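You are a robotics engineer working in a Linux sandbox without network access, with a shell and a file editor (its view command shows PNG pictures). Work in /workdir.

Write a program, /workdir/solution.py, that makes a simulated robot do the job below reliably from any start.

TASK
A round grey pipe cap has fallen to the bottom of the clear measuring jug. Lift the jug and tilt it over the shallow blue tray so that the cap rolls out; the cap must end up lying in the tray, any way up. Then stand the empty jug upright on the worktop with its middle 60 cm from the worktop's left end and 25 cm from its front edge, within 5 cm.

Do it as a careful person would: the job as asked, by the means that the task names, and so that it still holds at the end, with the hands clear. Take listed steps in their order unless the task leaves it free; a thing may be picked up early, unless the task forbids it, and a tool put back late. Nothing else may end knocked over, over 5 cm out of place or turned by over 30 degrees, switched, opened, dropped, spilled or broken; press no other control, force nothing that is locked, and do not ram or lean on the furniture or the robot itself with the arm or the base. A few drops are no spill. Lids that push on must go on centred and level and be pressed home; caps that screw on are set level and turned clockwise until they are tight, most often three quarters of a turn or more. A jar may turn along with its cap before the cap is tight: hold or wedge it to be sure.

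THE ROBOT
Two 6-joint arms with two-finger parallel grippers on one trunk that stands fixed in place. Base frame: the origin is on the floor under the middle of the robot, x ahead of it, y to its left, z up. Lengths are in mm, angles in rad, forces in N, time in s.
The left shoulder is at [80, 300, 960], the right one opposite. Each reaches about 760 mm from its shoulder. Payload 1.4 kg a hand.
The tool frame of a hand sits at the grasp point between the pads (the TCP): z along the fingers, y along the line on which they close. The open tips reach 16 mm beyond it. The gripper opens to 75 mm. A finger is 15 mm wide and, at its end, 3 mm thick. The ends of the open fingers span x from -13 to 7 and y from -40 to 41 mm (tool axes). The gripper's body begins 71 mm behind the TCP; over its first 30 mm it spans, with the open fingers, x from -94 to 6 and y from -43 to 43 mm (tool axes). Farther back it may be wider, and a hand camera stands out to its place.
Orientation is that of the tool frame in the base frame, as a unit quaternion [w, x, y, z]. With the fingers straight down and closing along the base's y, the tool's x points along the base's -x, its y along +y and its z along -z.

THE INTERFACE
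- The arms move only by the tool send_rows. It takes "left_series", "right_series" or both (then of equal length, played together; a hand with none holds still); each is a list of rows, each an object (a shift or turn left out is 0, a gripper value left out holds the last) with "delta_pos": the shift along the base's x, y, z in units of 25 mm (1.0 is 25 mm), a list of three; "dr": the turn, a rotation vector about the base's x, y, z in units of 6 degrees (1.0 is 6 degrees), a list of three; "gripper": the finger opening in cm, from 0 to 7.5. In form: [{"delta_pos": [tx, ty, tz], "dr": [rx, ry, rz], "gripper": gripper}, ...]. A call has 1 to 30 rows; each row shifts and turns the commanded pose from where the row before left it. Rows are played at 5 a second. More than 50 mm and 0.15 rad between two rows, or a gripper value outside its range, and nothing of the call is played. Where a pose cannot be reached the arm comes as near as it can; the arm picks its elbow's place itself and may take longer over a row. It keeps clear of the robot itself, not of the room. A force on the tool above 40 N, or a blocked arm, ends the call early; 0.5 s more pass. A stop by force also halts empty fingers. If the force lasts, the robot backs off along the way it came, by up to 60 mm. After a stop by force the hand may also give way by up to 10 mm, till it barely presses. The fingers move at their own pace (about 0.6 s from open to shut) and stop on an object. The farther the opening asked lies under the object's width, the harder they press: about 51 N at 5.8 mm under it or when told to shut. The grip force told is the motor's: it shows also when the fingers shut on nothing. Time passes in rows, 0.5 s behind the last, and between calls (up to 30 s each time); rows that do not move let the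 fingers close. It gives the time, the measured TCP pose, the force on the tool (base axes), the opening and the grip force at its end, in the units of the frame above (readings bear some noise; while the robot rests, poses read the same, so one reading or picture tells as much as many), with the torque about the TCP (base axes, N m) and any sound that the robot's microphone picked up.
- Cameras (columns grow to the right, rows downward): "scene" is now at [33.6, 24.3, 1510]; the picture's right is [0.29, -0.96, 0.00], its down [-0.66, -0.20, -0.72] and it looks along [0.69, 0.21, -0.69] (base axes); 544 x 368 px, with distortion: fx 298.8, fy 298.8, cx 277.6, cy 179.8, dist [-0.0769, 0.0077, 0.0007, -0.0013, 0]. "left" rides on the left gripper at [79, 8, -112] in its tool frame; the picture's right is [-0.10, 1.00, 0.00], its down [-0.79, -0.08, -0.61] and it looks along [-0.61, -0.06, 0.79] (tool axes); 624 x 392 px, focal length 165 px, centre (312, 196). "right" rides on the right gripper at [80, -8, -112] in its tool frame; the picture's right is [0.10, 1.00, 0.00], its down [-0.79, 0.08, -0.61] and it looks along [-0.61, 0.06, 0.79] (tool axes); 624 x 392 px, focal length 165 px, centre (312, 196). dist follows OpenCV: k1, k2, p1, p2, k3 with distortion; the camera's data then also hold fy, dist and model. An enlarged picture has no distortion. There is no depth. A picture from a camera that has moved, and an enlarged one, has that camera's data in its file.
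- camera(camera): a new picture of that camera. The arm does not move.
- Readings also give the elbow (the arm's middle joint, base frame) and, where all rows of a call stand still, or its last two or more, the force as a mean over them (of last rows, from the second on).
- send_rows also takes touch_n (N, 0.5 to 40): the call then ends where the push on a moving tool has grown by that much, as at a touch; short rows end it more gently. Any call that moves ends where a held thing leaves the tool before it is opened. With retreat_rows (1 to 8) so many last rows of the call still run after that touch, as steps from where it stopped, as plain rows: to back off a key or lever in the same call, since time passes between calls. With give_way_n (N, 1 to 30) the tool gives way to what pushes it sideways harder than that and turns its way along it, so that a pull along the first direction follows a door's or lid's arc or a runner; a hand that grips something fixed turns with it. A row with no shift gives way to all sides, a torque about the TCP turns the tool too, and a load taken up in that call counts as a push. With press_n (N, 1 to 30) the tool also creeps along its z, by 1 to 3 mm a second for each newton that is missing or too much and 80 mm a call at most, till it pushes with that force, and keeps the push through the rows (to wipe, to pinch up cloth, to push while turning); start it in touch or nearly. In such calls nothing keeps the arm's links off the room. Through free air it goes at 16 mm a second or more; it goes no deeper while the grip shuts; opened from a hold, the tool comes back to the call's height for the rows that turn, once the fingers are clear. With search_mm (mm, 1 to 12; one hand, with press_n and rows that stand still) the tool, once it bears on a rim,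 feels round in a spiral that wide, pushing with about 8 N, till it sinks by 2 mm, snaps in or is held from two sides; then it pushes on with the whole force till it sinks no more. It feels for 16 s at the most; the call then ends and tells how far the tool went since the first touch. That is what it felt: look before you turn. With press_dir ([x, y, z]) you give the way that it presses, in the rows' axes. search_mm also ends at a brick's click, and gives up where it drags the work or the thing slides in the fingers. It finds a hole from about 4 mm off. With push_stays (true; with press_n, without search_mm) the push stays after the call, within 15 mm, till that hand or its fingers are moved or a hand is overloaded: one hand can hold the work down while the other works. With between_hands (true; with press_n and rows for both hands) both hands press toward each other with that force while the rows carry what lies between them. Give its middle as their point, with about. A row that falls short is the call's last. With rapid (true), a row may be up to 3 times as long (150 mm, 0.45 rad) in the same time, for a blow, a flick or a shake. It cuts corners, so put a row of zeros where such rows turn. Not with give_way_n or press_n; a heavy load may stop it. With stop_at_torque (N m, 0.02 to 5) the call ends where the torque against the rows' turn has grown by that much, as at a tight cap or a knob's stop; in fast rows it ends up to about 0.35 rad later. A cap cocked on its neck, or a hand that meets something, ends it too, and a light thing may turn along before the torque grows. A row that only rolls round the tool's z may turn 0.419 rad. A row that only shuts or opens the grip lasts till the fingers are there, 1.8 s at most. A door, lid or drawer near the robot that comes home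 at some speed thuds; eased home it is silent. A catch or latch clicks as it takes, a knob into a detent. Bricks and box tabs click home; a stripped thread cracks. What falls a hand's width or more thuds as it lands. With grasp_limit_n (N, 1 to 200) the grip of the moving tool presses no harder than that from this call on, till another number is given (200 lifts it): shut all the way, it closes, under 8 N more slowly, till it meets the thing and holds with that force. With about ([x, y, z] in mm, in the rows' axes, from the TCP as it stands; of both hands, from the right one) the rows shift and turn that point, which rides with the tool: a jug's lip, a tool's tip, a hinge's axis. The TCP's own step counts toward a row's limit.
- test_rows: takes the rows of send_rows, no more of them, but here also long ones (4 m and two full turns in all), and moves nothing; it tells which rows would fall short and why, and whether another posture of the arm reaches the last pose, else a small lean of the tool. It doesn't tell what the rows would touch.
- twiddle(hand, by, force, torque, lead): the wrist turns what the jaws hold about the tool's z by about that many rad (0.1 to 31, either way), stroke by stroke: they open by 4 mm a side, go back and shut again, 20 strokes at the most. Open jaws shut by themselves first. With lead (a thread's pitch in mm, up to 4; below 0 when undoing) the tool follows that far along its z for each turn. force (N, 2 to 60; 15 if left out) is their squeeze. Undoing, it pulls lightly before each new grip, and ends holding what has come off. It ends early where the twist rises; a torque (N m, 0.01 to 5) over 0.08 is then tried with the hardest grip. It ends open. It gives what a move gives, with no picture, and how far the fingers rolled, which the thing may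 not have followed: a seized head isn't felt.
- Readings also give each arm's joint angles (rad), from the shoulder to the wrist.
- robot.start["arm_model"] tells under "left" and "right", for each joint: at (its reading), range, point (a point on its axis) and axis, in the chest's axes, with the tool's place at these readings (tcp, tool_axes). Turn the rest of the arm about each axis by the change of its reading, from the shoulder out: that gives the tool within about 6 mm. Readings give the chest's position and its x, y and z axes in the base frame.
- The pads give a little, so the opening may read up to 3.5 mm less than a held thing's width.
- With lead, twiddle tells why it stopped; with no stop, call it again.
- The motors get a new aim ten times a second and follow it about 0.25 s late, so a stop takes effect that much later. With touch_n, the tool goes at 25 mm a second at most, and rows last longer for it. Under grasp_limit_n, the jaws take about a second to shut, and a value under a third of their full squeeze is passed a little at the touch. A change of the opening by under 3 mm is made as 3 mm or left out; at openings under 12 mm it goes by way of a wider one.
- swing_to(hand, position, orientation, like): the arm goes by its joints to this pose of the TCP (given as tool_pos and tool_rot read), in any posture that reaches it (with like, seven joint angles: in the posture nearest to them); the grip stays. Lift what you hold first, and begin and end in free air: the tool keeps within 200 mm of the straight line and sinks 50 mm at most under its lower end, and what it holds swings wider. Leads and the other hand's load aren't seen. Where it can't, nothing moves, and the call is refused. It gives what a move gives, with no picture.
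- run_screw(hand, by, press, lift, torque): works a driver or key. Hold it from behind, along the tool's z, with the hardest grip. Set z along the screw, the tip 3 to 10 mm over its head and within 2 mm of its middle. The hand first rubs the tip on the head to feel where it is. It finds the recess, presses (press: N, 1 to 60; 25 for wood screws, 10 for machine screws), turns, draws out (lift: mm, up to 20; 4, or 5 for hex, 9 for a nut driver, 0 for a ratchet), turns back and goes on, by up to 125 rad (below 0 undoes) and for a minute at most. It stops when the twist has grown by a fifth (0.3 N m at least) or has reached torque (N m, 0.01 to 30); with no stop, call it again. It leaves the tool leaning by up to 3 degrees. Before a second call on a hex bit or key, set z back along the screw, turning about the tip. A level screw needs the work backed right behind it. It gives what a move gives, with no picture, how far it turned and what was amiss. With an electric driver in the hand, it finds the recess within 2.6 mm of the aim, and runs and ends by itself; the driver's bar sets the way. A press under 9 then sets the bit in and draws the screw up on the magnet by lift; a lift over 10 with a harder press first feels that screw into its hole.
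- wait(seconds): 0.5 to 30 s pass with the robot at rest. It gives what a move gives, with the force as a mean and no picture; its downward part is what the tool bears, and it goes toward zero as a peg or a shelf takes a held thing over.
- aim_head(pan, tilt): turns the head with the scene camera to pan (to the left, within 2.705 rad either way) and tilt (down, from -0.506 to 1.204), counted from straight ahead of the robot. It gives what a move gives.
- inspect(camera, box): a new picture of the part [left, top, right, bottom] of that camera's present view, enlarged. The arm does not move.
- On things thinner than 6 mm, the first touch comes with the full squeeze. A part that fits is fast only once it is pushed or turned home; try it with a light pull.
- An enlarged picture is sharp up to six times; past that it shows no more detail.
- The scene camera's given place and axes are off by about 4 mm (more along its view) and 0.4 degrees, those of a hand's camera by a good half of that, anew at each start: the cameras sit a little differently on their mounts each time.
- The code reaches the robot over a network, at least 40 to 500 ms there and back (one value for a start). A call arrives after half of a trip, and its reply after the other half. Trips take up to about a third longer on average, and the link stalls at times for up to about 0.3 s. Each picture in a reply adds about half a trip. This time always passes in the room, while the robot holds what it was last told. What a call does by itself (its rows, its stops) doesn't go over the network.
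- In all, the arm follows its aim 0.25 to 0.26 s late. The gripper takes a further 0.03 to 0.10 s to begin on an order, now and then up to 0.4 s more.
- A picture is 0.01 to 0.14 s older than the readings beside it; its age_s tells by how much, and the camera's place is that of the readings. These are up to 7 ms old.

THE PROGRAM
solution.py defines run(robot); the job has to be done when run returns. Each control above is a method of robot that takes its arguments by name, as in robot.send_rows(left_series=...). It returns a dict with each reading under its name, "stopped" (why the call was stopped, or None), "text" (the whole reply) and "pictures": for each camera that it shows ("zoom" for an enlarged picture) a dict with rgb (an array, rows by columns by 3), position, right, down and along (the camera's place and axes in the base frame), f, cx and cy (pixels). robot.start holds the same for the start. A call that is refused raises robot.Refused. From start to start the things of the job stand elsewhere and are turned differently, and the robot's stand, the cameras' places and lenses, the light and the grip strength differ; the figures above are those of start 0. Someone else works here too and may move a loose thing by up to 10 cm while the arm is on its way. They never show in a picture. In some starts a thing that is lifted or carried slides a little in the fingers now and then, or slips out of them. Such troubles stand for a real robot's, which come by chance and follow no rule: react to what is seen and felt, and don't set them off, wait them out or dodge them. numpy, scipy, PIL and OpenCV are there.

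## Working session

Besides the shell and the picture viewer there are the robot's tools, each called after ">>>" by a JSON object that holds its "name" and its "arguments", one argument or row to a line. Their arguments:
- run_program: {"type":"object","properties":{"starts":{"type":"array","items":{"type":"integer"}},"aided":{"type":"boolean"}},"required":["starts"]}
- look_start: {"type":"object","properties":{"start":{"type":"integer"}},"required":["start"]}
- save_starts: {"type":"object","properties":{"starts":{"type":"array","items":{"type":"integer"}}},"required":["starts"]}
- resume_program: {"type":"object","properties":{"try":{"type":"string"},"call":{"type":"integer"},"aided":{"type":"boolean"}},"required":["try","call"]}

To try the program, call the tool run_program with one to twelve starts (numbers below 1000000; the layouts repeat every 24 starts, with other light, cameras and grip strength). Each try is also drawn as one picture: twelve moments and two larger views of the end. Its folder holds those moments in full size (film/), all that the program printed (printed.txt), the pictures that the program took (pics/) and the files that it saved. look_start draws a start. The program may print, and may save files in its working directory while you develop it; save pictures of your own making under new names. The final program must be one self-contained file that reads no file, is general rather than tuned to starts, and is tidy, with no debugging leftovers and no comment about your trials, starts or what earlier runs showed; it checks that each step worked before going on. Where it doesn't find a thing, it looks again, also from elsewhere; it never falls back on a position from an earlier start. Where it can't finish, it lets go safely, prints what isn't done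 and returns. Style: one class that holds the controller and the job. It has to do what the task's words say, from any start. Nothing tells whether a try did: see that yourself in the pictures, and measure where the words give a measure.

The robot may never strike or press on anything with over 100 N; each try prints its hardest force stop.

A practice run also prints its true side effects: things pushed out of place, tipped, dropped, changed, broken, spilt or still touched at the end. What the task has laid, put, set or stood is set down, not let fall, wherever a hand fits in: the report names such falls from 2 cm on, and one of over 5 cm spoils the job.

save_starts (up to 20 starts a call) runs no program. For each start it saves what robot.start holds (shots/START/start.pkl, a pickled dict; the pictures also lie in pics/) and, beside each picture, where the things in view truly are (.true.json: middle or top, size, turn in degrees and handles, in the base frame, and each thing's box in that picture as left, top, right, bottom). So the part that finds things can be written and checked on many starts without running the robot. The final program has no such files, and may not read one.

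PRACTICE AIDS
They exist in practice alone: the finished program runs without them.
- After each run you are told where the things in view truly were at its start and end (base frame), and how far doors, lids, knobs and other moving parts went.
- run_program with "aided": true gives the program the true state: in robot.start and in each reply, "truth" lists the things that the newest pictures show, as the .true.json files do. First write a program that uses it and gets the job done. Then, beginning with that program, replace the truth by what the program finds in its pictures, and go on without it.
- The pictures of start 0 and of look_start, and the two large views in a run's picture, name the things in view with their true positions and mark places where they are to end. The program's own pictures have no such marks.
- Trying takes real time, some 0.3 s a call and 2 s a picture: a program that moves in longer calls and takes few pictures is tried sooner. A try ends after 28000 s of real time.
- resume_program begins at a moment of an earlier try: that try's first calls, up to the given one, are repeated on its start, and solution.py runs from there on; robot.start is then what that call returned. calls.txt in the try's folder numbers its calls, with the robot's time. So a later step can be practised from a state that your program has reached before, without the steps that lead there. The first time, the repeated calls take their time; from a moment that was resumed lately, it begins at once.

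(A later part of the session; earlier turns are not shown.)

>>> {"name": "run_program", "arguments": {
  "starts": [0],
  "aided": true
}}

```text
start 0: the program ran to its end; ended at 8 s after 8 calls; force stops 0; side effects: none; picture: runs/003_start0/film.png
truly, at the start (base frame, mm): measuring jug middle [530.0, -35.0, 978.0], turned -90.0 degrees; blue parts tray middle [548.0, 166.0, 916.0], turned 5.0 degrees; long worktop top [640.0, -250.0, 906.0], turned -90.0 degrees; pipe end cap middle [530.0, -20.0, 926.0], turned -90.0 degrees; parts tray top [548.0, 166.0, 910.0], turned 5.0 degrees; microfibre cloth middle [588.0, -461.0, 922.0], its own corners [[632.0, -389.0, 909.0], [670.0, -484.0, 913.0], [606.0, -581.0, 922.0], [578.0, -415.0, 931.0]], 43% lying open; far left unit top drawer middle [616.0, 191.0, 759.0], slid to 0.0 (shut 0.0, open 420.0); inner left unit top drawer middle [607.0, -485.0, 759.0], slid to 0.0 (shut 0.0, open 420.0)
truly, at the end (base frame, mm): measuring jug middle [530.0, -35.0, 978.0], turned -90.0 degrees; blue parts tray middle [548.0, 166.0, 916.0], turned 5.0 degrees; long worktop top [640.0, -250.0, 906.0], turned -90.0 degrees; pipe end cap middle [530.0, -20.0, 926.0], turned -90.0 degrees; parts tray top [548.0, 166.0, 910.0], turned 5.0 degrees; microfibre cloth middle [588.0, -461.0, 922.0], its own corners [[632.0, -389.0, 909.0], [670.0, -484.0, 913.0], [606.0, -581.0, 922.0], [578.0, -415.0, 931.0]], 43% lying open; far left unit top drawer middle [616.0, 191.0, 759.0], slid to 0.0 (shut 0.0, open 420.0); inner left unit top drawer middle [607.0, -485.0, 759.0], slid to 0.0 (shut 0.0, open 420.0)
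truly, parts that move: far left unit top drawer slides from 0 (shut) to 420 (open) mm: 0 at the start, 0 to 0 on the way, 0 at the end; inner left unit top drawer slides from 0 (shut) to 420 (open) mm: 0 at the start, 0 to 0 on the way, 0 at the end
.314] rad about the base axes)', 'right hand would fall short': 'row 1 (row 1: joint 4 at its end (1 is at the shoulder); short by 181.0 mm and 0.942 rad; no clear posture reaches the last pose from here; it does with the tool turned by [0.367, -0.192, -0.314] rad about the base axes)', 'truth': [{'name': 'measuring jug', 'centre': [530.0, -35.0, 978.0], 'size': [173.0, 120.0, 145.0], 'yaw': -90.0, 'tilt': 0, 'foot_top_z': [906.0, 1051.0], 'handles': [[530.0, -115.0, 986.0]]}, {'name': 'blue parts tray', 'centre': [548.0, 166.0, 916.0], 'size': [170.0, 120.0, 20.0], 'yaw': 5.0, 'tilt': 0, 'foot_top_z': [906.0, 926.0]}, {'name': 'long worktop', 'top': [640.0, -250.0, 906.0], 'size': [1200.0, 400.0], 'yaw': -90.0}, {'name': 'pipe end cap', 'centre': [530.0, -20.0, 926.0], 'size': [42.0, 42.0, 32.0], 'yaw': -90.0, 'tilt': 0, 'foot_top_z': [910.0, 942.0]}, {'name': 'parts tray', 'top': [548.0, 166.0, 910.0], 'size': [164.0, 114.0], 'yaw': 5.0}, {'name': 'microfibre cloth', 'centre': [588.0, -461.0, 922.0], 'corners': [[606.0, -581.0, 922.0], [648.0, -378.0, 931.0], [531.0, -375.0, 917.0], [535.0, -545.0, 914.0]], 'top_z': 960.0, 'own_corners': [[632.0, -389.0, 909.0], [670.0, -484.0, 913.0], [606.0, -581.0, 922.0], [578.0, -415.0, 931.0]], 'lies_open': 0.43}, {'name': 'far left unit top drawer', 'centre': [616.0, 191.0, 759.0], 'handles': [[369.0, 192.0, 791.0]], 'moves': 'slides', 'axis': [-1.0, 0.0, 0.0], 'now': 0.0, 'shut_open': [0.0, 420.0]}, {'name': 'inner left unit top drawer', 'centre': [607.0, -485.0, 759.0], 'handles':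 [[362.0, -484.0, 791.0]], 'moves': 'slides', 'axis': [-1.0, 0.0, 0.0], 'now': 0.0, 'shut_open': [0.0, 420.0]}], 'pictures': {}}
time: 7.1
left_tool_pos: [307.6, 75.9, 960.1]
left_tool_rot: [0.591, -0.004, 0.807, -0.002]
left_ft_force: [0.6, 3.7, 0.3]
left_torque: [-0.03, 0.12, -0.05]
left_gripper_width: 74.9
left_gripper_force: 0.1
left_joint angles: [1.141, -0.206, 0.0, 2.517, -0.087, 2.621, 0.595]
left_elbow: [45.8, 330.9, 1218.0]
right_tool_pos: [304.7, -298.9, 1033.8]
right_tool_rot: [0.003, -0.001, 1.0, 0.003]
right_ft_force: [-2.4, 0.2, -2.1]
right_torque: [0.01, -0.03, 0.01]
right_gripper_width: 74.9
right_gripper_force: 0.1
right_joint angles: [0.0, 0.077, 0.0, 1.531, 1.529, 1.564, -0.002]
right_elbow: [99.9, -299.9, 1223.0]
left joints allow a turn about the tool's z of: [2.793, -1.396]
chest position: [-0.0, 0.1, 960.0]
chest axes: [[1.0, 0.0, 0.0], [0.0, 1.0, 0.0], [0.0, 0.0, 1.0]]
head pan, tilt: [0.0, 0.801] dict_keys([])
```

```bash
cd /workdir && ls runs/003_start0 runs/003_start0/*/ && cut -c1-600 runs/003_start0/printed.txt | grep -v "^left_\|^right_\|^chest" | head -40; cat runs/003_start0/calls.txt
```

```text
runs/003_start0:
calls.txt
film
film.png
pics
printed.txt
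solution.py

runs/003_start0/film/:
00_0s.png
01_0s.png
02_7s.png
03_7s.png
04_7s.png
05_7s.png
06_8s.png
07_8s.png
08_8s.png
09_8s.png
10_8s.png
11_8s.png

runs/003_start0/pics/:
000_left.json
000_left.png
000_right.json
000_right.png
000_scene.json
000_scene.png
001_zoom.json
001_zoom.png
007_left.json
007_left.png
008_zoom.json
008_zoom.png
009_scene.json
009_scene.png
dict_keys(['stopped', 'text', 'time', 'left_tool_pos', 'left_tool_rot', 'left_ft_force', 'left_torque', 'left_gripper_width', 'left_gripper_force', 'left_joint angles', 'left_elbow', 'right_tool_pos', 'right_tool_rot', 'right_ft_force', 'right_torque', 'right_gripper_width', 'right_gripper_force', 'right_joint angles', 'right_elbow', 'chest position', 'chest axes', 'head pan, tilt', 'truth', 'pictures', 'arm_model'])
[{'name': 'measuring jug', 'centre': [530.0, -35.0, 978.0], 'size': [173.0, 120.0, 145.0], 'yaw': -90.0, 'tilt': 0, 'foot_top_z': [906.0, 1051.0], 'handles': [[530.0, -115.0, 986.0]]}, {'name': 'blue parts tray', 'centre': [548.0, 166.0, 916.0], 'size': [170.0, 120.0, 20.0], 'yaw': 5.0, 'tilt': 0, 'foot_top_z': [906.0, 926.0]}, {'name': 'long worktop', 'top': [640.0, -250.0, 906.0], 'size': [1200.0, 400.0], 'yaw': -90.0}, {'name': 'pipe end cap', 'centre': [530.0, -20.0, 926.0], 'size': [42.0, 42.0, 32.0], 'yaw': -90.0, 'tilt': 0, 'foot_top_z': [910.0, 942.0]}, {'name': 'parts tray', 'top': [5
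{'position': array([  33.6,   24.3, 1510. ]), 'right': array([ 0.2922, -0.9564,  0.    ]), 'down': array([-0.6608, -0.2019, -0.7229]), 'along': array([ 0.6913,  0.2112, -0.691 ]), 'f': 1129.4, 'cx': -57.5, 'cy': 72.5, 'age_s': 0.105, 'rgb': (371, 544, 3)}
3.78 times; it has an f, cx and cy of its own
time: 1.4
head pan, tilt: [0.0, 0.801] dict_keys([])
time: 3.4
left hand out of reach, approached as far as the arm can: row 7 (row 7: joint 4 at its end (1 is at the shoulder); short by 27.0 mm and 0.0 rad)
right hand out of reach, approached as far as the arm can: row 7 (row 7: joint 4 at its end (1 is at the shoulder); short by 24.0 mm and 0.0 rad)
left joints allow a turn about the tool's z of: [2.094, -2.094]
right joints allow a turn about the tool's z of: [2.094, -2.094]
head pan, tilt: [0.0, 0.801] dict_keys([])
{'stopped': None, 'text': 'right hand would fall short: row 1 (row 1: joint 4 at its end (1 is at the shoulder); short by 181.0 mm and 0.942 rad; no clear posture reaches the last pose from here; it does with the tool turned by [0.367, -0.192, -0.314] rad about the base axes)', 'right hand would fall short': 'row 1 (row 1: joint 4 at its end (1 is at the shoulder); short by 181.0 mm and 0.942 rad; no clear posture reaches the last pose from here; it does with the tool turned by [0.367, -0.192, -0.314] rad about the base axes)', 'truth': [{'name': 'measuring jug', 'centre': [530.0, -35.0, 978.0
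time: 7.1
left joints allow a turn about the tool's z of: [2.793, -1.396]
head pan, tilt: [0.0, 0.801] dict_keys([])
1 0.1 s inspect
2 1.4 s aim_head
3 3.4 s send_rows
4 3.5 s test_rows
5 7.1 s send_rows
6 7.2 s camera
7 7.4 s inspect
8 7.5 s camera
```

View /workdir/runs/003_start0/pics/001_zoom.png

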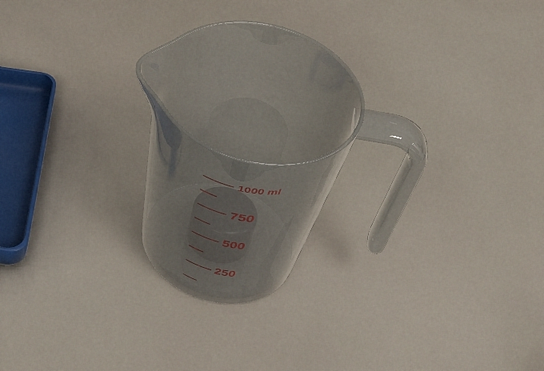

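View /workdir/runs/003_start0/pics/008_zoom.png

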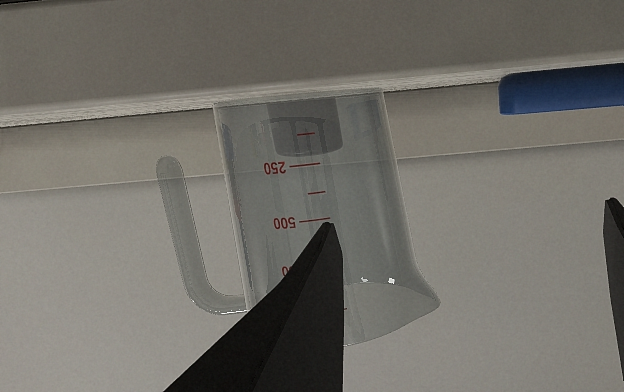

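View /workdir/runs/003_start0/film.png

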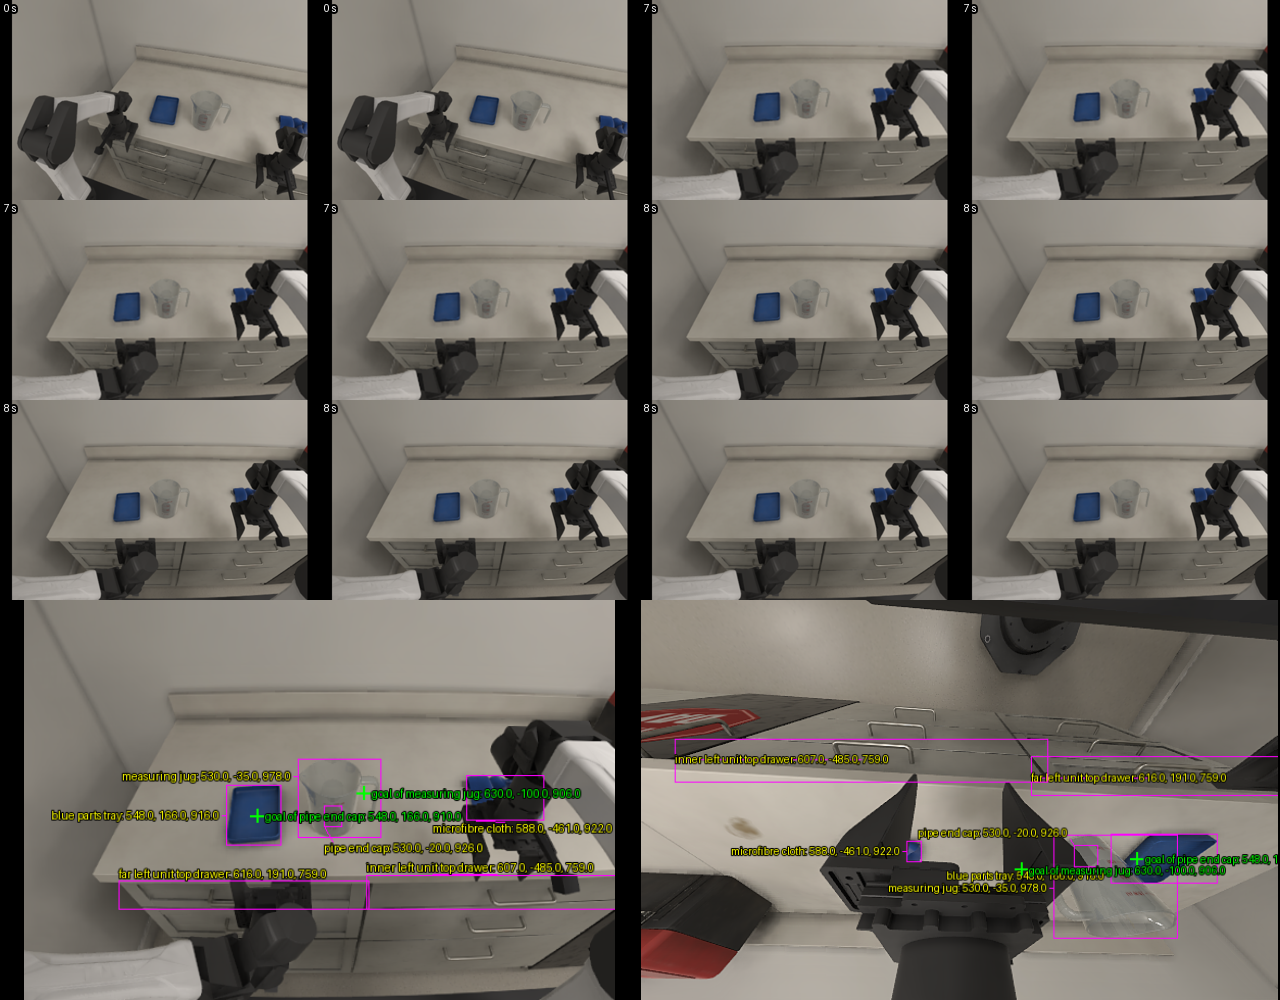

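```bash
mkdir -p /workdir/dev && cd /workdir/dev && cat > kin.py <<'EOF'
import numpy as np, pickle
from scipy.spatial.transform import Rotation as Rot
def rot(axis,a): return Rot.from_rotvec(np.array(axis,float)*a).as_matrix()
X,Y,Z=np.eye(3)
class Arm:
    def __init__(s,m,chest):
        s.m=m; P=np.array(m['point'])+chest; A=np.array(m['axis']); s.P=P; s.A=A
        s.at=np.array(m['at']); s.rng=np.array(m['range']); s.tcp=np.array(m['tcp'])+chest; s.R=np.array(m['tool_axes']).T
        s.base=P[0][:2]; s.z0=P[1][2]; s.r0=np.linalg.norm(P[1][:2]-P[0][:2])
        s.l1=np.linalg.norm(P[3]-P[1]); s.l2=np.linalg.norm(P[4]-P[3])
        W=P[5]+A[5]*((P[6]-P[5])@A[5]); s.l3=np.linalg.norm(W-P[4]); s.w=s.R.T@(W-s.tcp)
        s.sign=np.ones(7); s.off=np.zeros(7)
        g=s.geo(s.tcp,s.R)[0]
        e=1e-3
        for j in (0,1,3,4,5,6):
            q=s.at.copy(); q[j]+=e; s.sign[j]=np.sign(s.geo(*s.fk(q))[0][j]-g[j])
        s.off=s.at-s.sign*g
    def fk(s,q):
        p,R=s.tcp.copy(),s.R.copy()
        for j in range(6,-1,-1):
            M=rot(s.A[j],q[j]-s.at[j]); p=s.P[j]+M@(p-s.P[j]); R=M@R
        return p,R
    def geo(s,p,R):
        W=p+R@s.w; az=np.arctan2(W[1]-s.base[1],W[0]-s.base[0])
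        r=np.array([np.cos(az),np.sin(az),0]); l=np.array([-r[1],r[0],0]); z=R[:,2]
        yaw=np.arcsin(np.clip(z@l,-1,1)); pitch=np.arctan2(z[2],z@r)
        d=np.cos(pitch)*r+np.sin(pitch)*Z; n=np.sin(pitch)*r-np.cos(pitch)*Z
        roll=np.arctan2(R[:,0]@np.cross(z,n),R[:,0]@n)
        K=W-s.l3*d; a=(K[:2]-s.base)@r[:2]-s.r0; b=K[2]-s.z0; D=np.hypot(a,b)
        c=(D*D-s.l1**2-s.l2**2)/(2*s.l1*s.l2); el=np.arccos(np.clip(c,-1,1))
        up=np.arctan2(b,a)+np.arctan2(s.l2*np.sin(el),s.l1+s.l2*np.cos(el))
        return np.array([az,up,0,el,pitch-(up-el),yaw,roll]),D,W,K
    def ik(s,p,R):
        g,D,W,K=s.geo(p,R); return s.sign*g+s.off,D,W,K
s0=pickle.load(open('/workdir/shots/0/start.pkl','rb'))
arms={h:Arm(s0['arm_model'][h],np.array(s0['chest position'])) for h in ('left','right')}
if __name__=='__main__':
    for h,a in arms.items():
        print(h,a.base,a.z0,a.r0,a.l1,a.l2,a.l3,a.w,a.sign,a.off.round(3))
    a=arms['left']; q=np.array([1.141,-0.206,0,2.517,-0.087,2.621,0.595]); p,R=a.fk(q); print(p,Rot.from_matrix(R).as_quat(),a.ik(p,R))
EOF
python3 kin.py
cat > feas.py <<'EOF'
from kin import *
import json
L=[]
for i in range(24):
    th={}
    for c in ['left','right','scene']:
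        for t in json.load(open(f'/workdir/shots/{i}/pics/000_{c}.true.json'))['things']: th[t['name']]=t
    cl=th['microfibre cloth']['centre']
    L.append(dict(jug=np.array(th['pipe end cap']['centre'][:2]),tray=np.array(th['blue parts tray']['centre'][:2]),tyaw=th['blue parts tray']['yaw'],goal=np.array([cl[0]+42,cl[1]+361])))
HULL=np.array([[x,y,z] for x in(-94,6) for y in(-50,50) for z in(-71,-101)]+[[100,y,z] for y in (-25,25) for z in (-95,-130)]+[[x,y,-170] for x in(-80,-8) for y in(-36,36)])
def margin(a,p,R):
    q,D,W,K=a.ik(p,R)
    j=[0,1,4,5,6]
    m=np.minimum(q[j]-a.rng[j,0],a.rng[j,1]-q[j])
    low=min((p+HULL@R.T)[:,2].min(),W[2]-45,K[2]-45)-906
    return np.degrees(m.min()),a.l1+a.l2-D,low,q
def grasp(pitch,yaw=0,h=105):
    # jug frame: x to spout, z up
    z=np.array([np.cos(pitch),0,-np.sin(pitch)]); x=np.array([-np.sin(pitch),0,-np.cos(pitch)])
    return np.array([-92,0,h]),rot(Z,yaw)@np.column_stack([x,np.cross(z,x),z])
if __name__=='__main__':
  a=arms['right']
  for pitch,yaw in [(15,0),(25,0),(35,0),(25,-20),(25,-90),(15,-90)]:
    gp,gR=grasp(np.radians(pitch),np.radians(yaw))
    print('pitch',pitch,'yaw',yaw)
    for i in (0,3,4,6,8,10,14,19,23):
        l=L[i]
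        J=rot(Z,np.pi/2); m=margin(a,np.r_[l['jug'],906]+J@gp,J@gR)
        best=None
        for phi in np.radians(np.arange(-180,180,10)):
            lip=np.array([60*np.cos(phi),60*np.sin(phi),145])
            for psi in np.radians(np.arange(-180,180,10)):
                J=rot(Z,psi)@rot(Y,np.radians(125))@rot(Z,-phi)
                o=np.r_[l['tray']-25*np.array([np.cos(psi),np.sin(psi)]),942]-J@lip
                mm=margin(a,o+J@gp,J@gR)
                sc=min(mm[0]/10,mm[1]/20,mm[2]/40)
                if best is None or sc>best[0]: best=(sc,np.degrees(phi),np.degrees(psi),mm)
        print(i,'grasp',np.round(m[:3]),'pour %.1f phi %d psi %d'%best[:3],np.round(best[3][:3]),np.round(best[3][3],2))
EOF
python3 feas.py
```

```text
left [ 60.  300.1] 960.0 20.000249998437518 264.03833055069856 252.29871184768263 74.02238291366342 [-4.40610244e+01 -3.13184050e-02 -1.66342397e+02] [-1. -1.  1.  1. -1.  1. -1.] [-0.     1.571  0.     0.24  -0.24   1.571  0.   ]
right [  60.  -299.9] 960.0 20.0 263.9637285689078 252.3078278611269 73.95038517309207 [-4.39944750e+01 -4.46186755e-02 -1.66291809e+02] [ 1. -1.  1.  1. -1. -1.  1.] [ 0.     1.571  0.     0.24  -0.24   1.571  0.   ]
[307.80017065  76.30553334 960.27963113] [-0.00462423  0.8069098  -0.00189099  0.59065355] (array([ 1.14104546, -0.20615252,  0.        ,  2.51695015, -0.08663596,
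        2.62119866,  0.59524277]), np.float64(216.66976115163612), array([ 162.54819734,   76.29982197, 1052.56721242]), array([ 138.06377474,  129.73438522, 1097.5624752 ]))
pitch 15 yaw 0
0 grasp [14. 39. 33.] pour 1.3 phi -59 psi -29 [13. 43. 66.] [0.44 0.86 0.   1.06 0.19 0.5  1.83]
3 grasp [ 13. 109.  33.] pour 1.0 phi -70 psi -10 [10. 26. 45.] [0.55 1.05 0.   0.88 0.03 0.33 1.88]
4 grasp [-42. -18.  33.] pour 1.5 phi -59 psi -29 [15. 33. 66.] [0.41 0.92 0.   0.96 0.27 0.47 1.8 ]
6 grasp [19. 60. 33.] pour 0.0 phi -90 psi -80 [1. 4. 0.] [ 1.06  1.47  0.    0.48 -0.57  2.23  2.05]
8 grasp [19. 60. 33.] pour -0.3 phi 90 psi 170 [-1. -6.  0.] [ 0.63  1.59  0.    0.24 -0.43  1.03 -2.07]
10 grasp [-49. -29.  33.] pour 0.6 phi -59 psi -40 [ 6. 45. 66.] [0.41 0.87 0.   1.08 0.06 0.62 1.96]
14 grasp [-42. -51.  33.] pour 0.8 phi 59 psi 119 [ 9. 16. 66.] [ 1.06  1.04  0.    0.74  0.27  2.58 -1.9 ]
19 grasp [ 13. 112.  33.] pour 0.3 phi -59 psi -29 [ 3. 22. 66.] [0.66 1.01 0.   0.83 0.12 0.7  2.01]
23 grasp [15.  2. 33.] pour 0.2 phi 59 psi 130 [ 4.  5. 66.] [ 1.11  1.18  0.    0.51  0.29  2.47 -2.  ]
pitch 25 yaw 0
0 grasp [15. 23. 55.] pour 0.9 phi -50 psi -40 [ 9. 28. 72.] [0.45 0.94 0.   0.9  0.32 0.44 1.9 ]
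3 grasp [23. 99. 55.] pour 0.5 phi -59 psi -20 [10. 11. 54.] [0.56 1.14 0.   0.65 0.26 0.28 1.88]
4 grasp [-30. -12.  55.] pour 0.9 phi -59 psi -29 [ 9. 24. 54.] [0.4  1.03 0.   0.86 0.14 0.3  1.91]
6 grasp [28. 29. 55.] pour -0.3 phi 80 psi -170 [-3. -1. 15.] [ 0.68  1.55  0.    0.24 -0.35  0.96 -2.11]
8 grasp [28. 29. 55.] pour -0.5 phi 90 psi 160 [ -3.   6. -18.] [ 0.73  1.48  0.    0.54 -0.69  1.45 -2.11]
10 grasp [-36. -22.  55.] pour 0.4 phi -80 psi -119 [ 4. 39. 14.] [ 1.01  1.18  0.    1.02 -0.87  2.63  1.99]
14 grasp [-30. -44.  55.] pour 0.3 phi -80 psi -119 [ 7.  7. 12.] [ 1.09  1.4   0.    0.58 -0.68  2.71  1.94]
19 grasp [ 23. 102.  55.] pour 0.3 phi 80 psi -150 [ 3. 13. 15.] [ 0.63  1.34  0.    0.68 -0.67  0.57 -2.01]
23 grasp [  5. -19.  55.] pour -0.0 phi 80 psi -160 [-0. 22. 15.] [ 0.59  1.26  0.    0.83 -0.7   0.71 -2.06]
pitch 35 yaw 0
0 grasp [ 5.  8. 78.] pour 0.4 phi -70 psi -140 [ 8.  9. 20.] [ 1.1   1.37  0.    0.61 -0.75  2.84  1.93]
3 grasp [20. 87. 78.] pour 0.4 phi -70 psi -130 [ 4.  8. 23.] [ 1.22  1.37  0.    0.59 -0.68  2.79  1.98]
4 grasp [-24. -11.  78.] pour 0.5 phi -70 psi -140 [ 6. 12. 22.] [ 1.07  1.33  0.    0.68 -0.75  2.81  1.96]
6 grasp [16.  4. 78.] pour -0.1 phi 80 psi -170 [-1.  0. -1.] [ 0.72  1.55  0.    0.32 -0.53  1.16 -2.07]
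8 grasp [16.  4. 78.] pour -0.6 phi -80 psi -80 [-6. -1.  1.] [ 0.84  1.59  0.    0.24 -0.47  1.63  2.16]
10 grasp [-28. -18.  78.] pour 0.0 phi -70 psi -140 [ 3.  0. 25.] [ 1.01  1.5   0.    0.32 -0.52  2.76  2.01]
14 grasp [-24. -42.  78.] pour 0.0 phi 70 psi -140 [ 0.  1. 26.] [ 0.46  1.47  0.    0.37 -0.5   0.46 -2.06]
19 grasp [20. 90. 78.] pour -0.0 phi -80 psi -90 [ 0. 66. -1.] [ 1.09  1.1   0.    1.26 -1.03  2.05  2.06]
23 grasp [  0. -36.  78.] pour -0.0 phi 80 psi -170 [-0. 56. -1.] [ 0.69  1.14  0.    1.18 -0.98  1.12 -2.07]
pitch 25 yaw -20
0 grasp [ 35. 101.  55.] pour 0.8 phi 59 psi -150 [ 9. 55. 34.] [ 0.43  1.06  0.    1.17 -0.97  0.38 -1.9 ]
3 grasp [ 33. 178.  55.] pour 1.2 phi -70 psi -29 [12. 31. 49.] [0.59 0.96 0.   0.94 0.3  0.41 1.86]
4 grasp [26. 76. 55.] pour 1.0 phi -70 psi -40 [10. 45. 49.] [0.44 0.89 0.   1.08 0.21 0.43 1.88]
6 grasp [44. 91. 55.] pour 0.1 phi 70 psi -180 [ 3. 15.  6.] [ 0.73  1.34  0.    0.72 -0.76  1.11 -2.01]
8 grasp [44. 91. 55.] pour 0.0 phi 70 psi 170 [0. 1. 7.] [ 0.7   1.51  0.    0.37 -0.57  1.25 -2.05]
10 grasp [24. 64. 55.] pour 0.7 phi -80 psi -29 [11. 16. 30.] [0.38 1.14 0.   0.73 0.19 0.28 1.87]
14 grasp [25. 45. 55.] pour 0.8 phi 59 psi -150 [ 8. 17. 35.] [ 0.46  1.27  0.    0.75 -0.74  0.41 -1.93]
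19 grasp [ 33. 180.  55.] pour 0.2 phi 59 psi -150 [ 2. 28. 39.] [ 0.65  1.18  0.    0.9  -0.72  0.59 -2.02]
23 grasp [37. 56. 55.] pour 0.1 phi 70 psi -180 [ 3. 70.  5.] [ 0.7   1.07  0.    1.29 -1.07  1.08 -2.  ]
pitch 25 yaw -90
0 grasp [ 62. 157.  55.] pour 1.2 phi 0 psi -160 [14. 86. 47.] [ 0.62  0.91  0.    1.41 -1.15  0.68 -1.82]
3 grasp [ 58. 232.  55.] pour 1.4 phi -10 psi -130 [14. 37. 64.] [ 0.69  1.09  0.    1.   -0.91  0.3  -1.81]
4 grasp [ 77. 194.  55.] pour 1.3 phi -10 psi -140 [13. 49. 66.] [ 0.54  1.02  0.    1.12 -0.94  0.31 -1.83]
6 grasp [ 53. 109.  55.] pour -1.3 phi 0 psi -180 [  0. -25.  56.] [ 0.87  1.48  0.    0.24 -0.41  1.25 -2.05]
8 grasp [ 53. 109.  55.] pour -2.4 phi -140 psi -70 [-17. -48. -34.] [0.79 1.53 0.   0.24 0.05 1.25 2.36]
10 grasp [ 82. 198.  55.] pour 1.1 phi 0 psi -160 [17. 51. 44.] [ 0.54  1.06  0.    1.14 -1.07  0.6  -1.76]
14 grasp [ 80. 170.  55.] pour 1.2 phi 0 psi -160 [13. 45. 47.] [ 0.64  1.08  0.    1.08 -0.98  0.69 -1.83]
19 grasp [ 58. 234.  55.] pour 1.0 phi 0 psi -150 [14. 21. 46.] [ 0.79  1.22  0.    0.81 -0.86  0.67 -1.81]
23 grasp [ 62. 107.  55.] pour 0.9 phi 0 psi -160 [10. 18. 50.] [ 0.75  1.23  0.    0.77 -0.77  0.8  -1.89]
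pitch 15 yaw -90
0 grasp [ 59. 194.  33.] pour 1.2 phi 0 psi -150 [14. 41. 49.] [ 0.54  1.1   0.    1.04 -1.14  0.28 -1.61]
3 grasp [ 54. 272.  33.] pour 1.4 phi 0 psi -150 [14. 51. 63.] [ 0.7   1.02  0.    1.14 -0.96  0.42 -1.82]
4 grasp [ 64. 233.  33.] pour 1.3 phi 0 psi -160 [13. 63. 64.] [ 0.55  0.96  0.    1.24 -0.99  0.44 -1.84]
6 grasp [ 49. 144.  33.] pour -1.1 phi 10 psi 170 [  3. -21.  44.] [ 0.85  1.51  0.    0.24 -0.49  1.16 -2.01]
8 grasp [ 49. 144.  33.] pour -2.2 phi 10 psi 160 [  0. -43.  45.] [ 0.8   1.51  0.    0.24 -0.48  1.28 -2.05]
10 grasp [ 64. 237.  33.] pour 1.5 phi 0 psi -160 [15. 34. 61.] [ 0.5   1.11  0.    0.97 -0.9   0.4  -1.8 ]
14 grasp [ 65. 208.  33.] pour 1.0 phi 0 psi -160 [10. 30. 66.] [ 0.6   1.12  0.    0.93 -0.8   0.49 -1.88]
19 grasp [ 54. 274.  33.] pour 0.9 phi 10 psi -170 [12. 33. 37.] [ 0.81  1.16  0.    0.96 -0.96  0.8  -1.84]
23 grasp [ 59. 142.  33.] pour 0.8 phi 10 psi -180 [ 8. 29. 41.] [ 0.78  1.18  0.    0.91 -0.88  0.93 -1.92]
```

```bash
cd /workdir && cat > dev/base.py <<'EOF'
import numpy as np, pickle, cv2
from scipy.spatial.transform import Rotation as Rot
X,Y,Z=np.eye(3)
def rot(axis,a): return Rot.from_rotvec(np.array(axis,float)*a).as_matrix()
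def proj(p,P):
    d=np.array(P)-p['position']; x=d@p['right']/(d@p['along']); y=d@p['down']/(d@p['along'])
    return p['cx']+p['f']*x,p['cy']+p['f']*y
def toolR(az,pitch):
    z=np.array([np.cos(pitch),0,-np.sin(pitch)]); x=np.array([-np.sin(pitch),0,-np.cos(pitch)])
    return rot(Z,az)@np.column_stack([x,np.cross(z,x),z])
class B:
    def __init__(s,robot):
        s.robot=robot; s.r=robot.start; s.log=[]
    def T(s,n): return {t['name']:t for t in s.r['truth']}.get(n)
    def pose(s,h):
        q=s.r[h+'_tool_rot']; return np.array(s.r[h+'_tool_pos']),Rot.from_quat([*q[1:],q[0]]).as_matrix()
    def call(s,name,tag='',**k):
        r=getattr(s.robot,name)(**k)
        if 'time' in r and 'left_tool_pos' in r: s.r=r
        else: s.r={**s.r,**r}
        s.log.append((name,tag,s.r)); 
        ex=[l for l in r['text'].split('\n') if not l.startswith(('left_','right_','chest','head','time','left joints','right joints'))]
        if name=='send_rows' and (ex or r['stopped']): print('   !',r['stopped'],ex)
        return r
    def rows(s,h,path,v=25,w=0.12,grip=None):
        p,R=s.pose(h); rows=[]
        for p1,R1 in path:
            d=p1-p; a=Rot.from_matrix(R1@R.T).as_rotvec()
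            n=max(1,int(np.ceil(max(np.linalg.norm(d)/v,np.linalg.norm(a)/w))))
            for i in range(n):
                rows.append(dict(delta_pos=(d/n/25).tolist(),dr=(np.degrees(a)/n/6).tolist()))
            p,R=p1,R1
        if grip is not None: rows[0]['gripper']=grip/10
        return rows
    def move(s,h,path,v=25,w=0.12,grip=None,**k):
        rows=s.rows(h,path,v,w,grip)
        for i in range(0,len(rows),30):
            r=s.call('send_rows',**{h+'_series':rows[i:i+30]},**k)
            if r['stopped']: break
        p,R=s.pose(h)
        j=s.T('measuring jug'); c=s.T('pipe end cap')
        print('%.1f'%s.r['time'],h,p,'err',(p-path[-1][0]).round(1),np.degrees(Rot.from_matrix(R@path[-1][1].T).as_rotvec()).round(1),'F',s.r[h+'_ft_force'],'w',s.r[h+'_gripper_width'],'| jug',j and (j['centre'],j['yaw'],j['tilt']),'cap',c and (c['centre'],c['tilt']))
    def zoom(s,cam,P,half,tag=''):
        p=s.call('camera',tag,camera=cam)['pictures'][cam]
        u,v=proj(p,P); H,W=p['rgb'].shape[:2]; hv=half*H/W
        u=np.clip(u,half,W-half); v=np.clip(v,hv,H-hv)
        return s.call('inspect',tag,camera=cam,box=[int(u-half),int(v-hv),int(u+half),int(v+hv)])
    def save(s): pickle.dump(s.log,open('log.pkl','wb'))
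EOF
cat > dev/e2.py <<'EOF'
def run(robot):
    b=B(robot)
    try: go(b)
    finally: b.save()
def go(b):
    rad=np.radians
    for h,y in (('left',300),('right',-300)):
        p,R=b.pose(h)
        b.move(h,[(np.array([p[0],y,970]),R),(np.array([300,y,980]),toolR(0,rad(25)))])
    b.call('aim_head',pan=0.05,tilt=0.85)
    ax=np.array(b.T('pipe end cap')['centre']); ax[2]=906
    b.zoom('scene',ax+[0,-15,75],60,'jug')
    h='right'; G=toolR(0,rad(22)); g=ax+[0,-95,92]
    # left camera watches from the front left
    b.move('left',[(ax+[-190,60,110],toolR(rad(-50),rad(35)))])
    for back in (110,60,35):
        b.move(h,[(g-[back,0,0],G)],grip=45); b.move(h,[(g-[back,0,0],G)])
        b.call('camera','pre%d'%back,camera=h)
    b.zoom('left',g,130,'side'); b.zoom('scene',g,50,'pre')
    b.move(h,[(g,G)],v=8); b.move(h,[(g,G)])
    b.call('camera','at',camera=h); b.zoom('left',g,130,'side'); b.zoom('scene',g,50,'at')
    b.move(h,[b.pose(h)],grip=0)
    b.call('camera','shut',camera=h)
    b.move('left',[(np.array([300,300,980]),toolR(0,rad(25)))])
    b.move(h,[(g+[0,0,40],G)],v=8)
    b.call('camera','lift',camera=h); b.zoom('scene',g+[0,80,40],60,'lift')
    tray=np.array(b.T('blue parts tray')['centre'],float)
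    gp=np.array([0,-95,92.]); lip=np.array([0,71,145.])
    pts=np.array([[0,52,0],lip,[0,60,130]])
    def at(t,az=rad(40)):
        J=rot(Z,az)@rot(X,-rad(t)); o=np.r_[tray[:2]-25*(rot(Z,az)@Y)[:2],0]-J@lip
        o[2]=945-(pts@J.T)[:,2].min()
        return o+J@gp,J@G
    b.move(h,[at(0)],v=15)
    b.move(h,[at(t) for t in range(5,91,5)],v=15)
    b.move(h,[at(90)])
    b.call('camera','t90',camera=h); b.zoom('scene',tray+[0,0,70],80,'t90')
    for t in range(94,131,4):
        b.move(h,[at(t)],w=0.02)
        print(t,b.r['right_joint angles'])
    b.call('camera','t130',camera=h); b.zoom('scene',tray+[0,0,70],80,'t130')
    b.move(h,[at(t) for t in range(130,-1,-5)],v=15)
    b.move(h,[(g+[0,0,40],G)],v=15)
    for dz in range(20,-13,-4): b.move(h,[(g+[0,0,dz],G)],v=4)
    b.move(h,[b.pose(h)],grip=45)
    b.move(h,[(g-[100,0,0],G)],v=15)
EOF
cat dev/base.py dev/e2.py > solution.py
```

```text
(no output)
```

>>> {"name": "run_program", "arguments": {
  "starts": [0],
  "aided": true
}}

```text
start 0: the program ran to its end; ended at 73 s after 66 calls; force stops 0; side effects: parts tray was pushed out of place; picture: runs/004_start0/film.png
truly, at the start (base frame, mm): measuring jug middle [530.0, -35.0, 978.0], turned -90.0 degrees; blue parts tray middle [548.0, 166.0, 916.0], turned 5.0 degrees; long worktop top [640.0, -250.0, 906.0], turned -90.0 degrees; pipe end cap middle [530.0, -20.0, 926.0], turned -90.0 degrees; parts tray top [548.0, 166.0, 910.0], turned 5.0 degrees; microfibre cloth middle [588.0, -461.0, 922.0], its own corners [[632.0, -389.0, 909.0], [670.0, -484.0, 913.0], [606.0, -581.0, 922.0], [578.0, -415.0, 931.0]], 43% lying open; far left unit top drawer middle [616.0, 191.0, 759.0], slid to 0.0 (shut 0.0, open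 420.0); inner left unit top drawer middle [607.0, -485.0, 759.0], slid to 0.0 (shut 0.0, open 420.0)
truly, at the end (base frame, mm): measuring jug middle [551.0, -32.0, 978.0], turned -90.0 degrees; blue parts tray middle [512.0, 205.0, 916.0], turned 16.0 degrees; long worktop top [640.0, -250.0, 906.0], turned -90.0 degrees; pipe end cap middle [454.0, 187.0, 926.0], turned 174.0 degrees; parts tray top [512.0, 205.0, 910.0], turned 16.0 degrees; microfibre cloth middle [588.0, -461.0, 922.0], its own corners [[632.0, -389.0, 909.0], [670.0, -484.0, 913.0], [606.0, -581.0, 922.0], [578.0, -415.0, 931.0]], 43% lying open; far left unit top drawer middle [616.0, 191.0, 759.0], slid to 0.0 (shut 0.0, open 420.0)
truly, parts that move: far left unit top drawer slides from 0 (shut) to 420 (open) mm: 0 at the start, 0 to 0 on the way, 0 at the end; inner left unit top drawer slides from 0 (shut) to 420 (open) mm: 0 at the start, 0 to 0 on the way, 0 at the end
6.0], 119.0, 114) cap ([515.0, 148.0, 926.0], 180)
130 [0.955, 0.937, 0.0, 1.08, -0.59, 2.155, -2.039]
   ! None ['right hand out of reach, approached as far as the arm can: row 1 (row 1: joint 6 at its end (1 is at the shoulder); short by 11.0 mm and 0.105 rad)']
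53.7 right [ 550.1  159.9 1093.3] err [-120.7  140.2   56.3] [-54.7 -53.1  -4.8] F [-0.1, -0.7, 2.8] w 9.1 | jug ([569.0, 165.0, 1003.0], -69.0, 78) cap ([475.0, 171.0, 926.0], 180)
58.1 right [ 528.3 -100.8 1003.1] err [ -1.7  14.2 -34.9] [ 3.5 -1.6  5.7] F [6.3, 3.7, 1.6] w 9.1 | jug ([534.0, -17.0, 981.0], -85.0, 4) cap ([454.0, 187.0, 926.0], 180)
60.0 right [ 524.9 -117.4 1007.6] err [ -5.1  -2.4 -10.4] [-0.1  1.8  0.6] F [-1.1, -1.8, -3.5] w 9.1 | jug ([537.0, -38.0, 980.0], -90.0, 1) cap ([454.0, 187.0, 926.0], 180)
61.1 right [ 526.  -121.2 1009.5] err [-4.  -6.2 -4.5] [-1.   1.6 -0.2] F [-7.6, -3.6, -3.5] w 9.1 | jug ([539.0, -41.0, 980.0], -91.0, 2) cap ([454.0, 187.0, 926.0], 180)
62.1 right [ 529.7 -116.7 1009.6] err [-0.3 -1.7 -0.4] [-1.   0.4 -0.4] F [-1.3, -1.4, 0.0] w 9.1 | jug ([544.0, -39.0, 981.0], -91.0, 2) cap ([454.0, 187.0, 926.0], 180)
63.0 right [ 532.1 -115.1 1008.7] err [ 2.1 -0.1  2.7] [-0.4 -0.2 -0.3] F [0.4, 0.8, 1.6] w 9.1 | jug ([546.0, -36.0, 980.0], -91.0, 2) cap ([454.0, 187.0, 926.0], 180)
64.0 right [ 532.6 -113.8 1006.7] err [2.6 1.2 4.7] [ 0.7 -1.2 -0.4] F [2.4, 1.2, 2.5] w 9.1 | jug ([548.0, -35.0, 980.0], -91.0, 2) cap ([454.0, 187.0, 926.0], 180)
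65.2 right [ 533.  -113.1 1005.4] err [3.  1.9 7.4] [ 1.1 -1.5 -0.1] F [-0.4, -0.1, 2.5] w 9.1 | jug ([548.0, -34.0, 980.0], -91.0, 3) cap ([454.0, 187.0, 926.0], 180)
66.5 right [ 532.8 -112.6 1004.8] err [ 2.8  2.4 10.8] [ 1.3 -1.8 -0.1] F [2.7, -0.3, 3.2] w 9.1 | jug ([548.0, -33.0, 980.0], -90.0, 3) cap ([454.0, 187.0, 926.0], 180)
67.9 right [ 533.1 -112.7 1003.7] err [ 3.1  2.3 13.7] [ 1.4 -2.  -0. ] F [-1.3, -1.4, 4.1] w 9.1 | jug ([548.0, -33.0, 981.0], -90.0, 3) cap ([454.0, 187.0, 926.0], 180)
69.5 right [ 536.6 -112.7 1000.9] err [ 6.6  2.3 14.9] [ 1.6 -2.6 -0.6] F [-3.4, -2.0, 7.4] w 9.5 | jug ([550.0, -34.0, 979.0], -90.0, 2) cap ([454.0, 187.0, 926.0], 180)
70.5 right [ 526.6 -117.9  966.4] err [-10.   -5.2 -34.5] [-3.2  5.5  0.3] F [-1.0, -0.4, 2.2] w 45.2 | jug ([551.0, -32.0, 978.0], -90.0, 0) cap ([454.0, 187.0, 926.0], 180)
72.5 right [ 429.9 -114.8  987.3] err [ -0.1   0.2 -10.7] [-0.9  1.4  0.8] F [2.8, 2.0, 0.1] w 45.2 | jug ([551.0, -32.0, 978.0], -90.0, 0) cap ([454.0, 187.0, 926.0], 180)
```

```bash
cd /workdir && head -42 runs/004_start0/printed.txt | cut -c1-230; ls runs/004_start0/pics/*.png | xargs -n1 basename | tr '\n' ' '
cat > dev/mont.py <<'EOF'
import sys,pickle
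from PIL import Image,ImageDraw
def mont(ims,out,cols=3,size=(520,340)):
    W=Image.new('RGB',(size[0]*cols,size[1]*((len(ims)+cols-1)//cols)))
    for i,(t,a) in enumerate(ims):
        im=Image.fromarray(a).resize(size,Image.LANCZOS); ImageDraw.Draw(im).text((4,4),t,fill='yellow'); W.paste(im,((i%cols)*size[0],(i//cols)*size[1]))
    W.save(out)
if __name__=='__main__':
    log=pickle.load(open(sys.argv[1]+'/log.pkl','rb')); ims=[]
    for i,(n,tag,r) in enumerate(log):
        if n in('camera','inspect'):
            if n=='camera' and i+1<len(log) and log[i+1][0]=='inspect' and log[i+1][1]==tag and 'scene' in r['pictures']: continue
            for c,p in r['pictures'].items(): ims.append((f'{i} {tag} {c}',p['rgb']))
    a,b=(int(sys.argv[2]),int(sys.argv[3])) if len(sys.argv)>2 else (0,99)
    print(len(ims)); mont(ims[a:b],'/tmp/m.png')
EOF
python3 dev/mont.py runs/004_start0 0 18
```

```text
3.4 left [298.6 300.3 981.8] err [-1.4  0.3  1.8] [ 0.2  0.4 -0. ] F [0.6, -2.4, 3.3] w 74.9 | jug ([530.0, -35.0, 978.0], -90.0, 0) cap ([530.0, -20.0, 926.0], 0)
6.9 right [ 300.  -299.3  981. ] err [0.  0.7 1. ] [-0.1  0.3 -0.1] F [-0.9, -0.7, 4.0] w 74.9 | jug ([530.0, -35.0, 978.0], -90.0, 0) cap ([530.0, -20.0, 926.0], 0)
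11.2 left [ 345.2   43.8 1012.8] err [ 5.2  3.8 -3.2] [-0.6 -0.4  0.5] F [-4.5, 2.8, -3.3] w 74.9 | jug ([530.0, -35.0, 978.0], -90.0, 0) cap ([530.0, -20.0, 926.0], 0)
13.6 right [ 420.4 -117.8  993.4] err [ 0.4 -2.8 -4.6] [0.3 0.2 0.4] F [-3.4, -4.3, -1.8] w 44.8 | jug ([530.0, -35.0, 978.0], -90.0, 0) cap ([530.0, -20.0, 926.0], 0)
14.4 right [ 420.6 -114.9  998.5] err [0.6 0.1 0.5] [-0.1 -0.1  0.2] F [-1.5, -1.4, -1.8] w 44.8 | jug ([530.0, -35.0, 978.0], -90.0, 0) cap ([530.0, -20.0, 926.0], 0)
15.6 right [ 465.3 -114.5  997.9] err [-4.7  0.5 -0.1] [-0.3  0.2 -0.6] F [-5.4, -2.9, -0.1] w 44.8 | jug ([530.0, -35.0, 978.0], -90.0, 0) cap ([530.0, -20.0, 926.0], 0)
16.4 right [ 469.  -114.9  998.4] err [-1.   0.1  0.4] [ 0.   0.2 -0.4] F [-6.1, -3.8, -0.3] w 44.8 | jug ([530.0, -35.0, 978.0], -90.0, 0) cap ([530.0, -20.0, 926.0], 0)
17.5 right [ 495.1 -115.   998.1] err [0.1 0.  0.1] [0.1 0.  0.3] F [-6.4, -3.7, -1.0] w 44.8 | jug ([530.0, -35.0, 978.0], -90.0, 0) cap ([530.0, -20.0, 926.0], 0)
18.3 right [ 495.7 -114.5  997.5] err [ 0.7  0.5 -0.5] [ 0.1 -0.1  0.3] F [-1.7, -0.4, 0.0] w 44.8 | jug ([530.0, -35.0, 978.0], -90.0, 0) cap ([530.0, -20.0, 926.0], 0)
20.8 right [ 530.7 -114.1 1002.7] err [0.7 0.9 4.7] [ 0.3 -0.7 -0.4] F [-4.1, -2.2, -1.4] w 44.8 | jug ([536.0, -34.0, 978.0], -85.0, 0) cap ([535.0, -19.0, 926.0], 0)
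21.6 right [ 531.  -114.5 1000.8] err [1.  0.5 2.8] [ 0.  -0.4 -0.3] F [-1.9, -0.5, -0.1] w 44.8 | jug ([536.0, -33.0, 978.0], -85.0, 0) cap ([535.0, -19.0, 926.0], 0)
24.0 right [ 531.6 -113.1 1001.1] err [0.6 1.4 0.3] [ 0.5 -0.   0.5] F [-2.5, -1.2, 0.9] w 9.5 | jug ([536.0, -32.0, 979.0], -86.0, 0) cap ([535.0, -18.0, 926.0], 0)
27.2 left [299.6 297.  984.9] err [-0.4 -3.   4.9] [ 0.1 -0.4 -0.2] F [0.6, 2.6, 2.4] w 74.9 | jug ([537.0, -32.0, 979.0], -86.0, 0) cap ([536.0, -17.0, 926.0], 0)
28.8 right [ 525.1 -116.6 1011.6] err [ -4.9  -1.6 -26.4] [-2.1  3.3  0.4] F [-3.9, -2.5, -5.3] w 9.5 | jug ([529.0, -37.0, 983.0], -86.0, 5) cap ([525.0, -26.0, 930.0], 5)
32.7 right [ 673.2   17.3 1051.1] err [ 2.4 -2.4 14.1] [ 1.3 -0.2 -1. ] F [-9.3, -4.3, -3.6] w 9.1 | jug ([629.0, 89.0, 1008.0], -50.0, 1) cap ([618.0, 101.0, 955.0], 1)
   ! None ['right hand out of reach, approached as far as the arm can: row 2 (row 2: the arm is stretched; short by 13.0 mm and 0.087 rad)']
33.6 right [ 675.2   15.3 1039.9] err [ 77.1 -90.9 -71.1] [65.6 56.1 -0. ] F [-1.1, -0.6, -2.0] w 9.1 | jug ([632.0, 82.0, 1002.0], -49.0, 4) cap ([624.0, 89.0, 949.0], 4)
36.9 right [ 600.5  108.8 1113.6] err [2.4 2.6 2.6] [-2.   1.8  2.8] F [1.2, -0.2, 0.7] w 9.1 | jug ([621.0, 94.0, 1022.0], 48.0, 91) cap ([653.0, 54.0, 981.0], 95)
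38.9 right [ 590.4  115.1 1114.7] err [-0.2 -0.1  0.4] [-0.1  0.1  0.1] F [-5.6, -8.1, -1.2] w 9.1 | jug ([617.0, 98.0, 1026.0], 92.0, 94) cap ([650.0, 55.0, 988.0], 99)
94 [0.846, 0.841, 0.0, 1.087, -0.386, 2.101, -1.651]
40.3 right [ 584.1  122.9 1115.6] err [ 1.1 -1.4 -1.2] [ 0.1  0.1 -0.1] F [0.9, 1.5, 0.5] w 9.1 | jug ([614.0, 102.0, 1028.0], 108.0, 98) cap ([648.0, 58.0, 994.0], 103)
98 [0.864, 0.859, 0.0, 1.096, -0.443, 2.119, -1.731]
41.7 right [ 574.7  135.4 1117. ] err [-0.5  1.8 -1.4] [-0.3 -0.   0.3] F [-2.5, -4.1, -0.9] w 9.1 | jug ([608.0, 110.0, 1032.0], 114.0, 103) cap ([642.0, 67.0, 1001.0], 107)
102 [0.888, 0.876, 0.0, 1.094, -0.49, 2.129, -1.819]
43.1 right [ 567.   142.1 1125. ] err [-0.4 -0.8  5.8] [ 0.5 -0.6  0.1] F [0.1, -0.9, -0.2] w 9.1 | jug ([605.0, 114.0, 1044.0], 121.0, 106) cap ([521.0, 164.0, 933.0], 140)
106 [0.904, 0.888, 0.0, 1.091, -0.548, 2.142, -1.902]
44.5 right [ 560.4  151.9 1120.9] err [ 0.8 -0.3  1.8] [0.2 0.2 0.2] F [-0.2, -0.4, 0.6] w 9.1 | jug ([601.0, 119.0, 1043.0], 120.0, 110) cap ([515.0, 148.0, 926.0], 180)
110 [0.92, 0.909, 0.0, 1.091, -0.579, 2.147, -1.976]
45.9 right [ 551.9  162.3 1114.1] err [ 0.1  0.8 -4.1] [0.8 1.1 0.3] F [-5.0, -8.0, -1.6] w 9.1 | jug ([594.0, 127.0, 1038.0], 121.0, 113) cap ([515.0, 148.0, 926.0], 180)
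114 [0.941, 0.934, 0.0, 1.094, -0.625, 2.157, -2.037]
   ! None ['right hand out of reach, approached as far as the arm can: row 1 (row 1: joint 6 at its end (1 is at the shoulder); short by 4.0 mm and 0.052 rad)']
46.7 right [ 551.8  162.4 1114.2] err [ 7.7 -8.3 -2.3] [3.9 3.7 0.3] F [-4.8, -5.9, -1.4] w 9.1 | jug ([594.0, 127.0, 1038.0], 121.0, 113) cap ([515.0, 148.0, 926.0], 180)
118 [0.941, 0.934, 0.0, 1.094, -0.625, 2.157, -2.037]
   ! None ['right hand out of reach, approached as far as the arm can: row 3 (row 3: joint 6 at its end (1 is at the shoulder); short by 4.0 mm and 0.052 rad)']
47.9 right [ 550.9  164.1 1113.3] err [ 14.5 -15.7  -0.6] [6.7 6.5 0.6] F [-1.2, -2.7, -1.8] w 9.1 | jug ([593.0, 129.0, 1037.0], 120.0, 113) cap ([515.0, 148.0, 926.0], 180)
122 [0.942, 0.934, 0.0, 1.094, -0.618, 2.155, -2.033]
   ! None ['right hand out of reach, approached as far as the arm can: row 3 (row 3: joint 6 at its end (1 is at the shoulder); short by 4.0 mm and 0.052 rad)']
49.1 right [ 548.7  167.8 1111.9] err [ 19.8 -20.9   1.5] [9.3 9.5 0.7] F [-3.8, -6.2, -1.7] w 9.1 | jug ([590.0, 132.0, 1036.0], 120.0, 113) cap ([515.0, 148.0, 926.0], 180)
126 [0.949, 0.935, 0.0, 1.087, -0.604, 2.155, -2.033]
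   ! None ['right hand out of reach, approached as far as the arm can: row 3 (row 3: joint 6 at its end (1 is at the shoulder); short by 4.0 mm and 0.052 rad)']
50.3 right [ 546.4  171.2 1112. ] err [ 24.8 -26.3   5.8] [11.7 12.3  1. ] F [-4.2, -7.0, -2.1] w 9.1 | jug ([588.0, 135.0, 1036.0], 119.0, 114) cap ([515.0, 148.0, 926.0], 180)
130 [0.955, 0.937, 0.0, 1.08, -0.59, 2.155, -2.039]
000_left.png 000_right.png 000_scene.png 005_scene.png 006_zoom.png 011_right.png 014_right.png 017_right.png 018_left.png 019_zoom.png 021_scene.png 022_zoom.png 025_right.png 026_left.png 027_zoom.png 028_scene.png 029_zoom.png 031_right.png 035_right.png 036_scene.png 037_zoom.png 042_right.png 043_scene.png 044_zoom.png 057_right.png 058_scene.png 059_zoom.png 18
```

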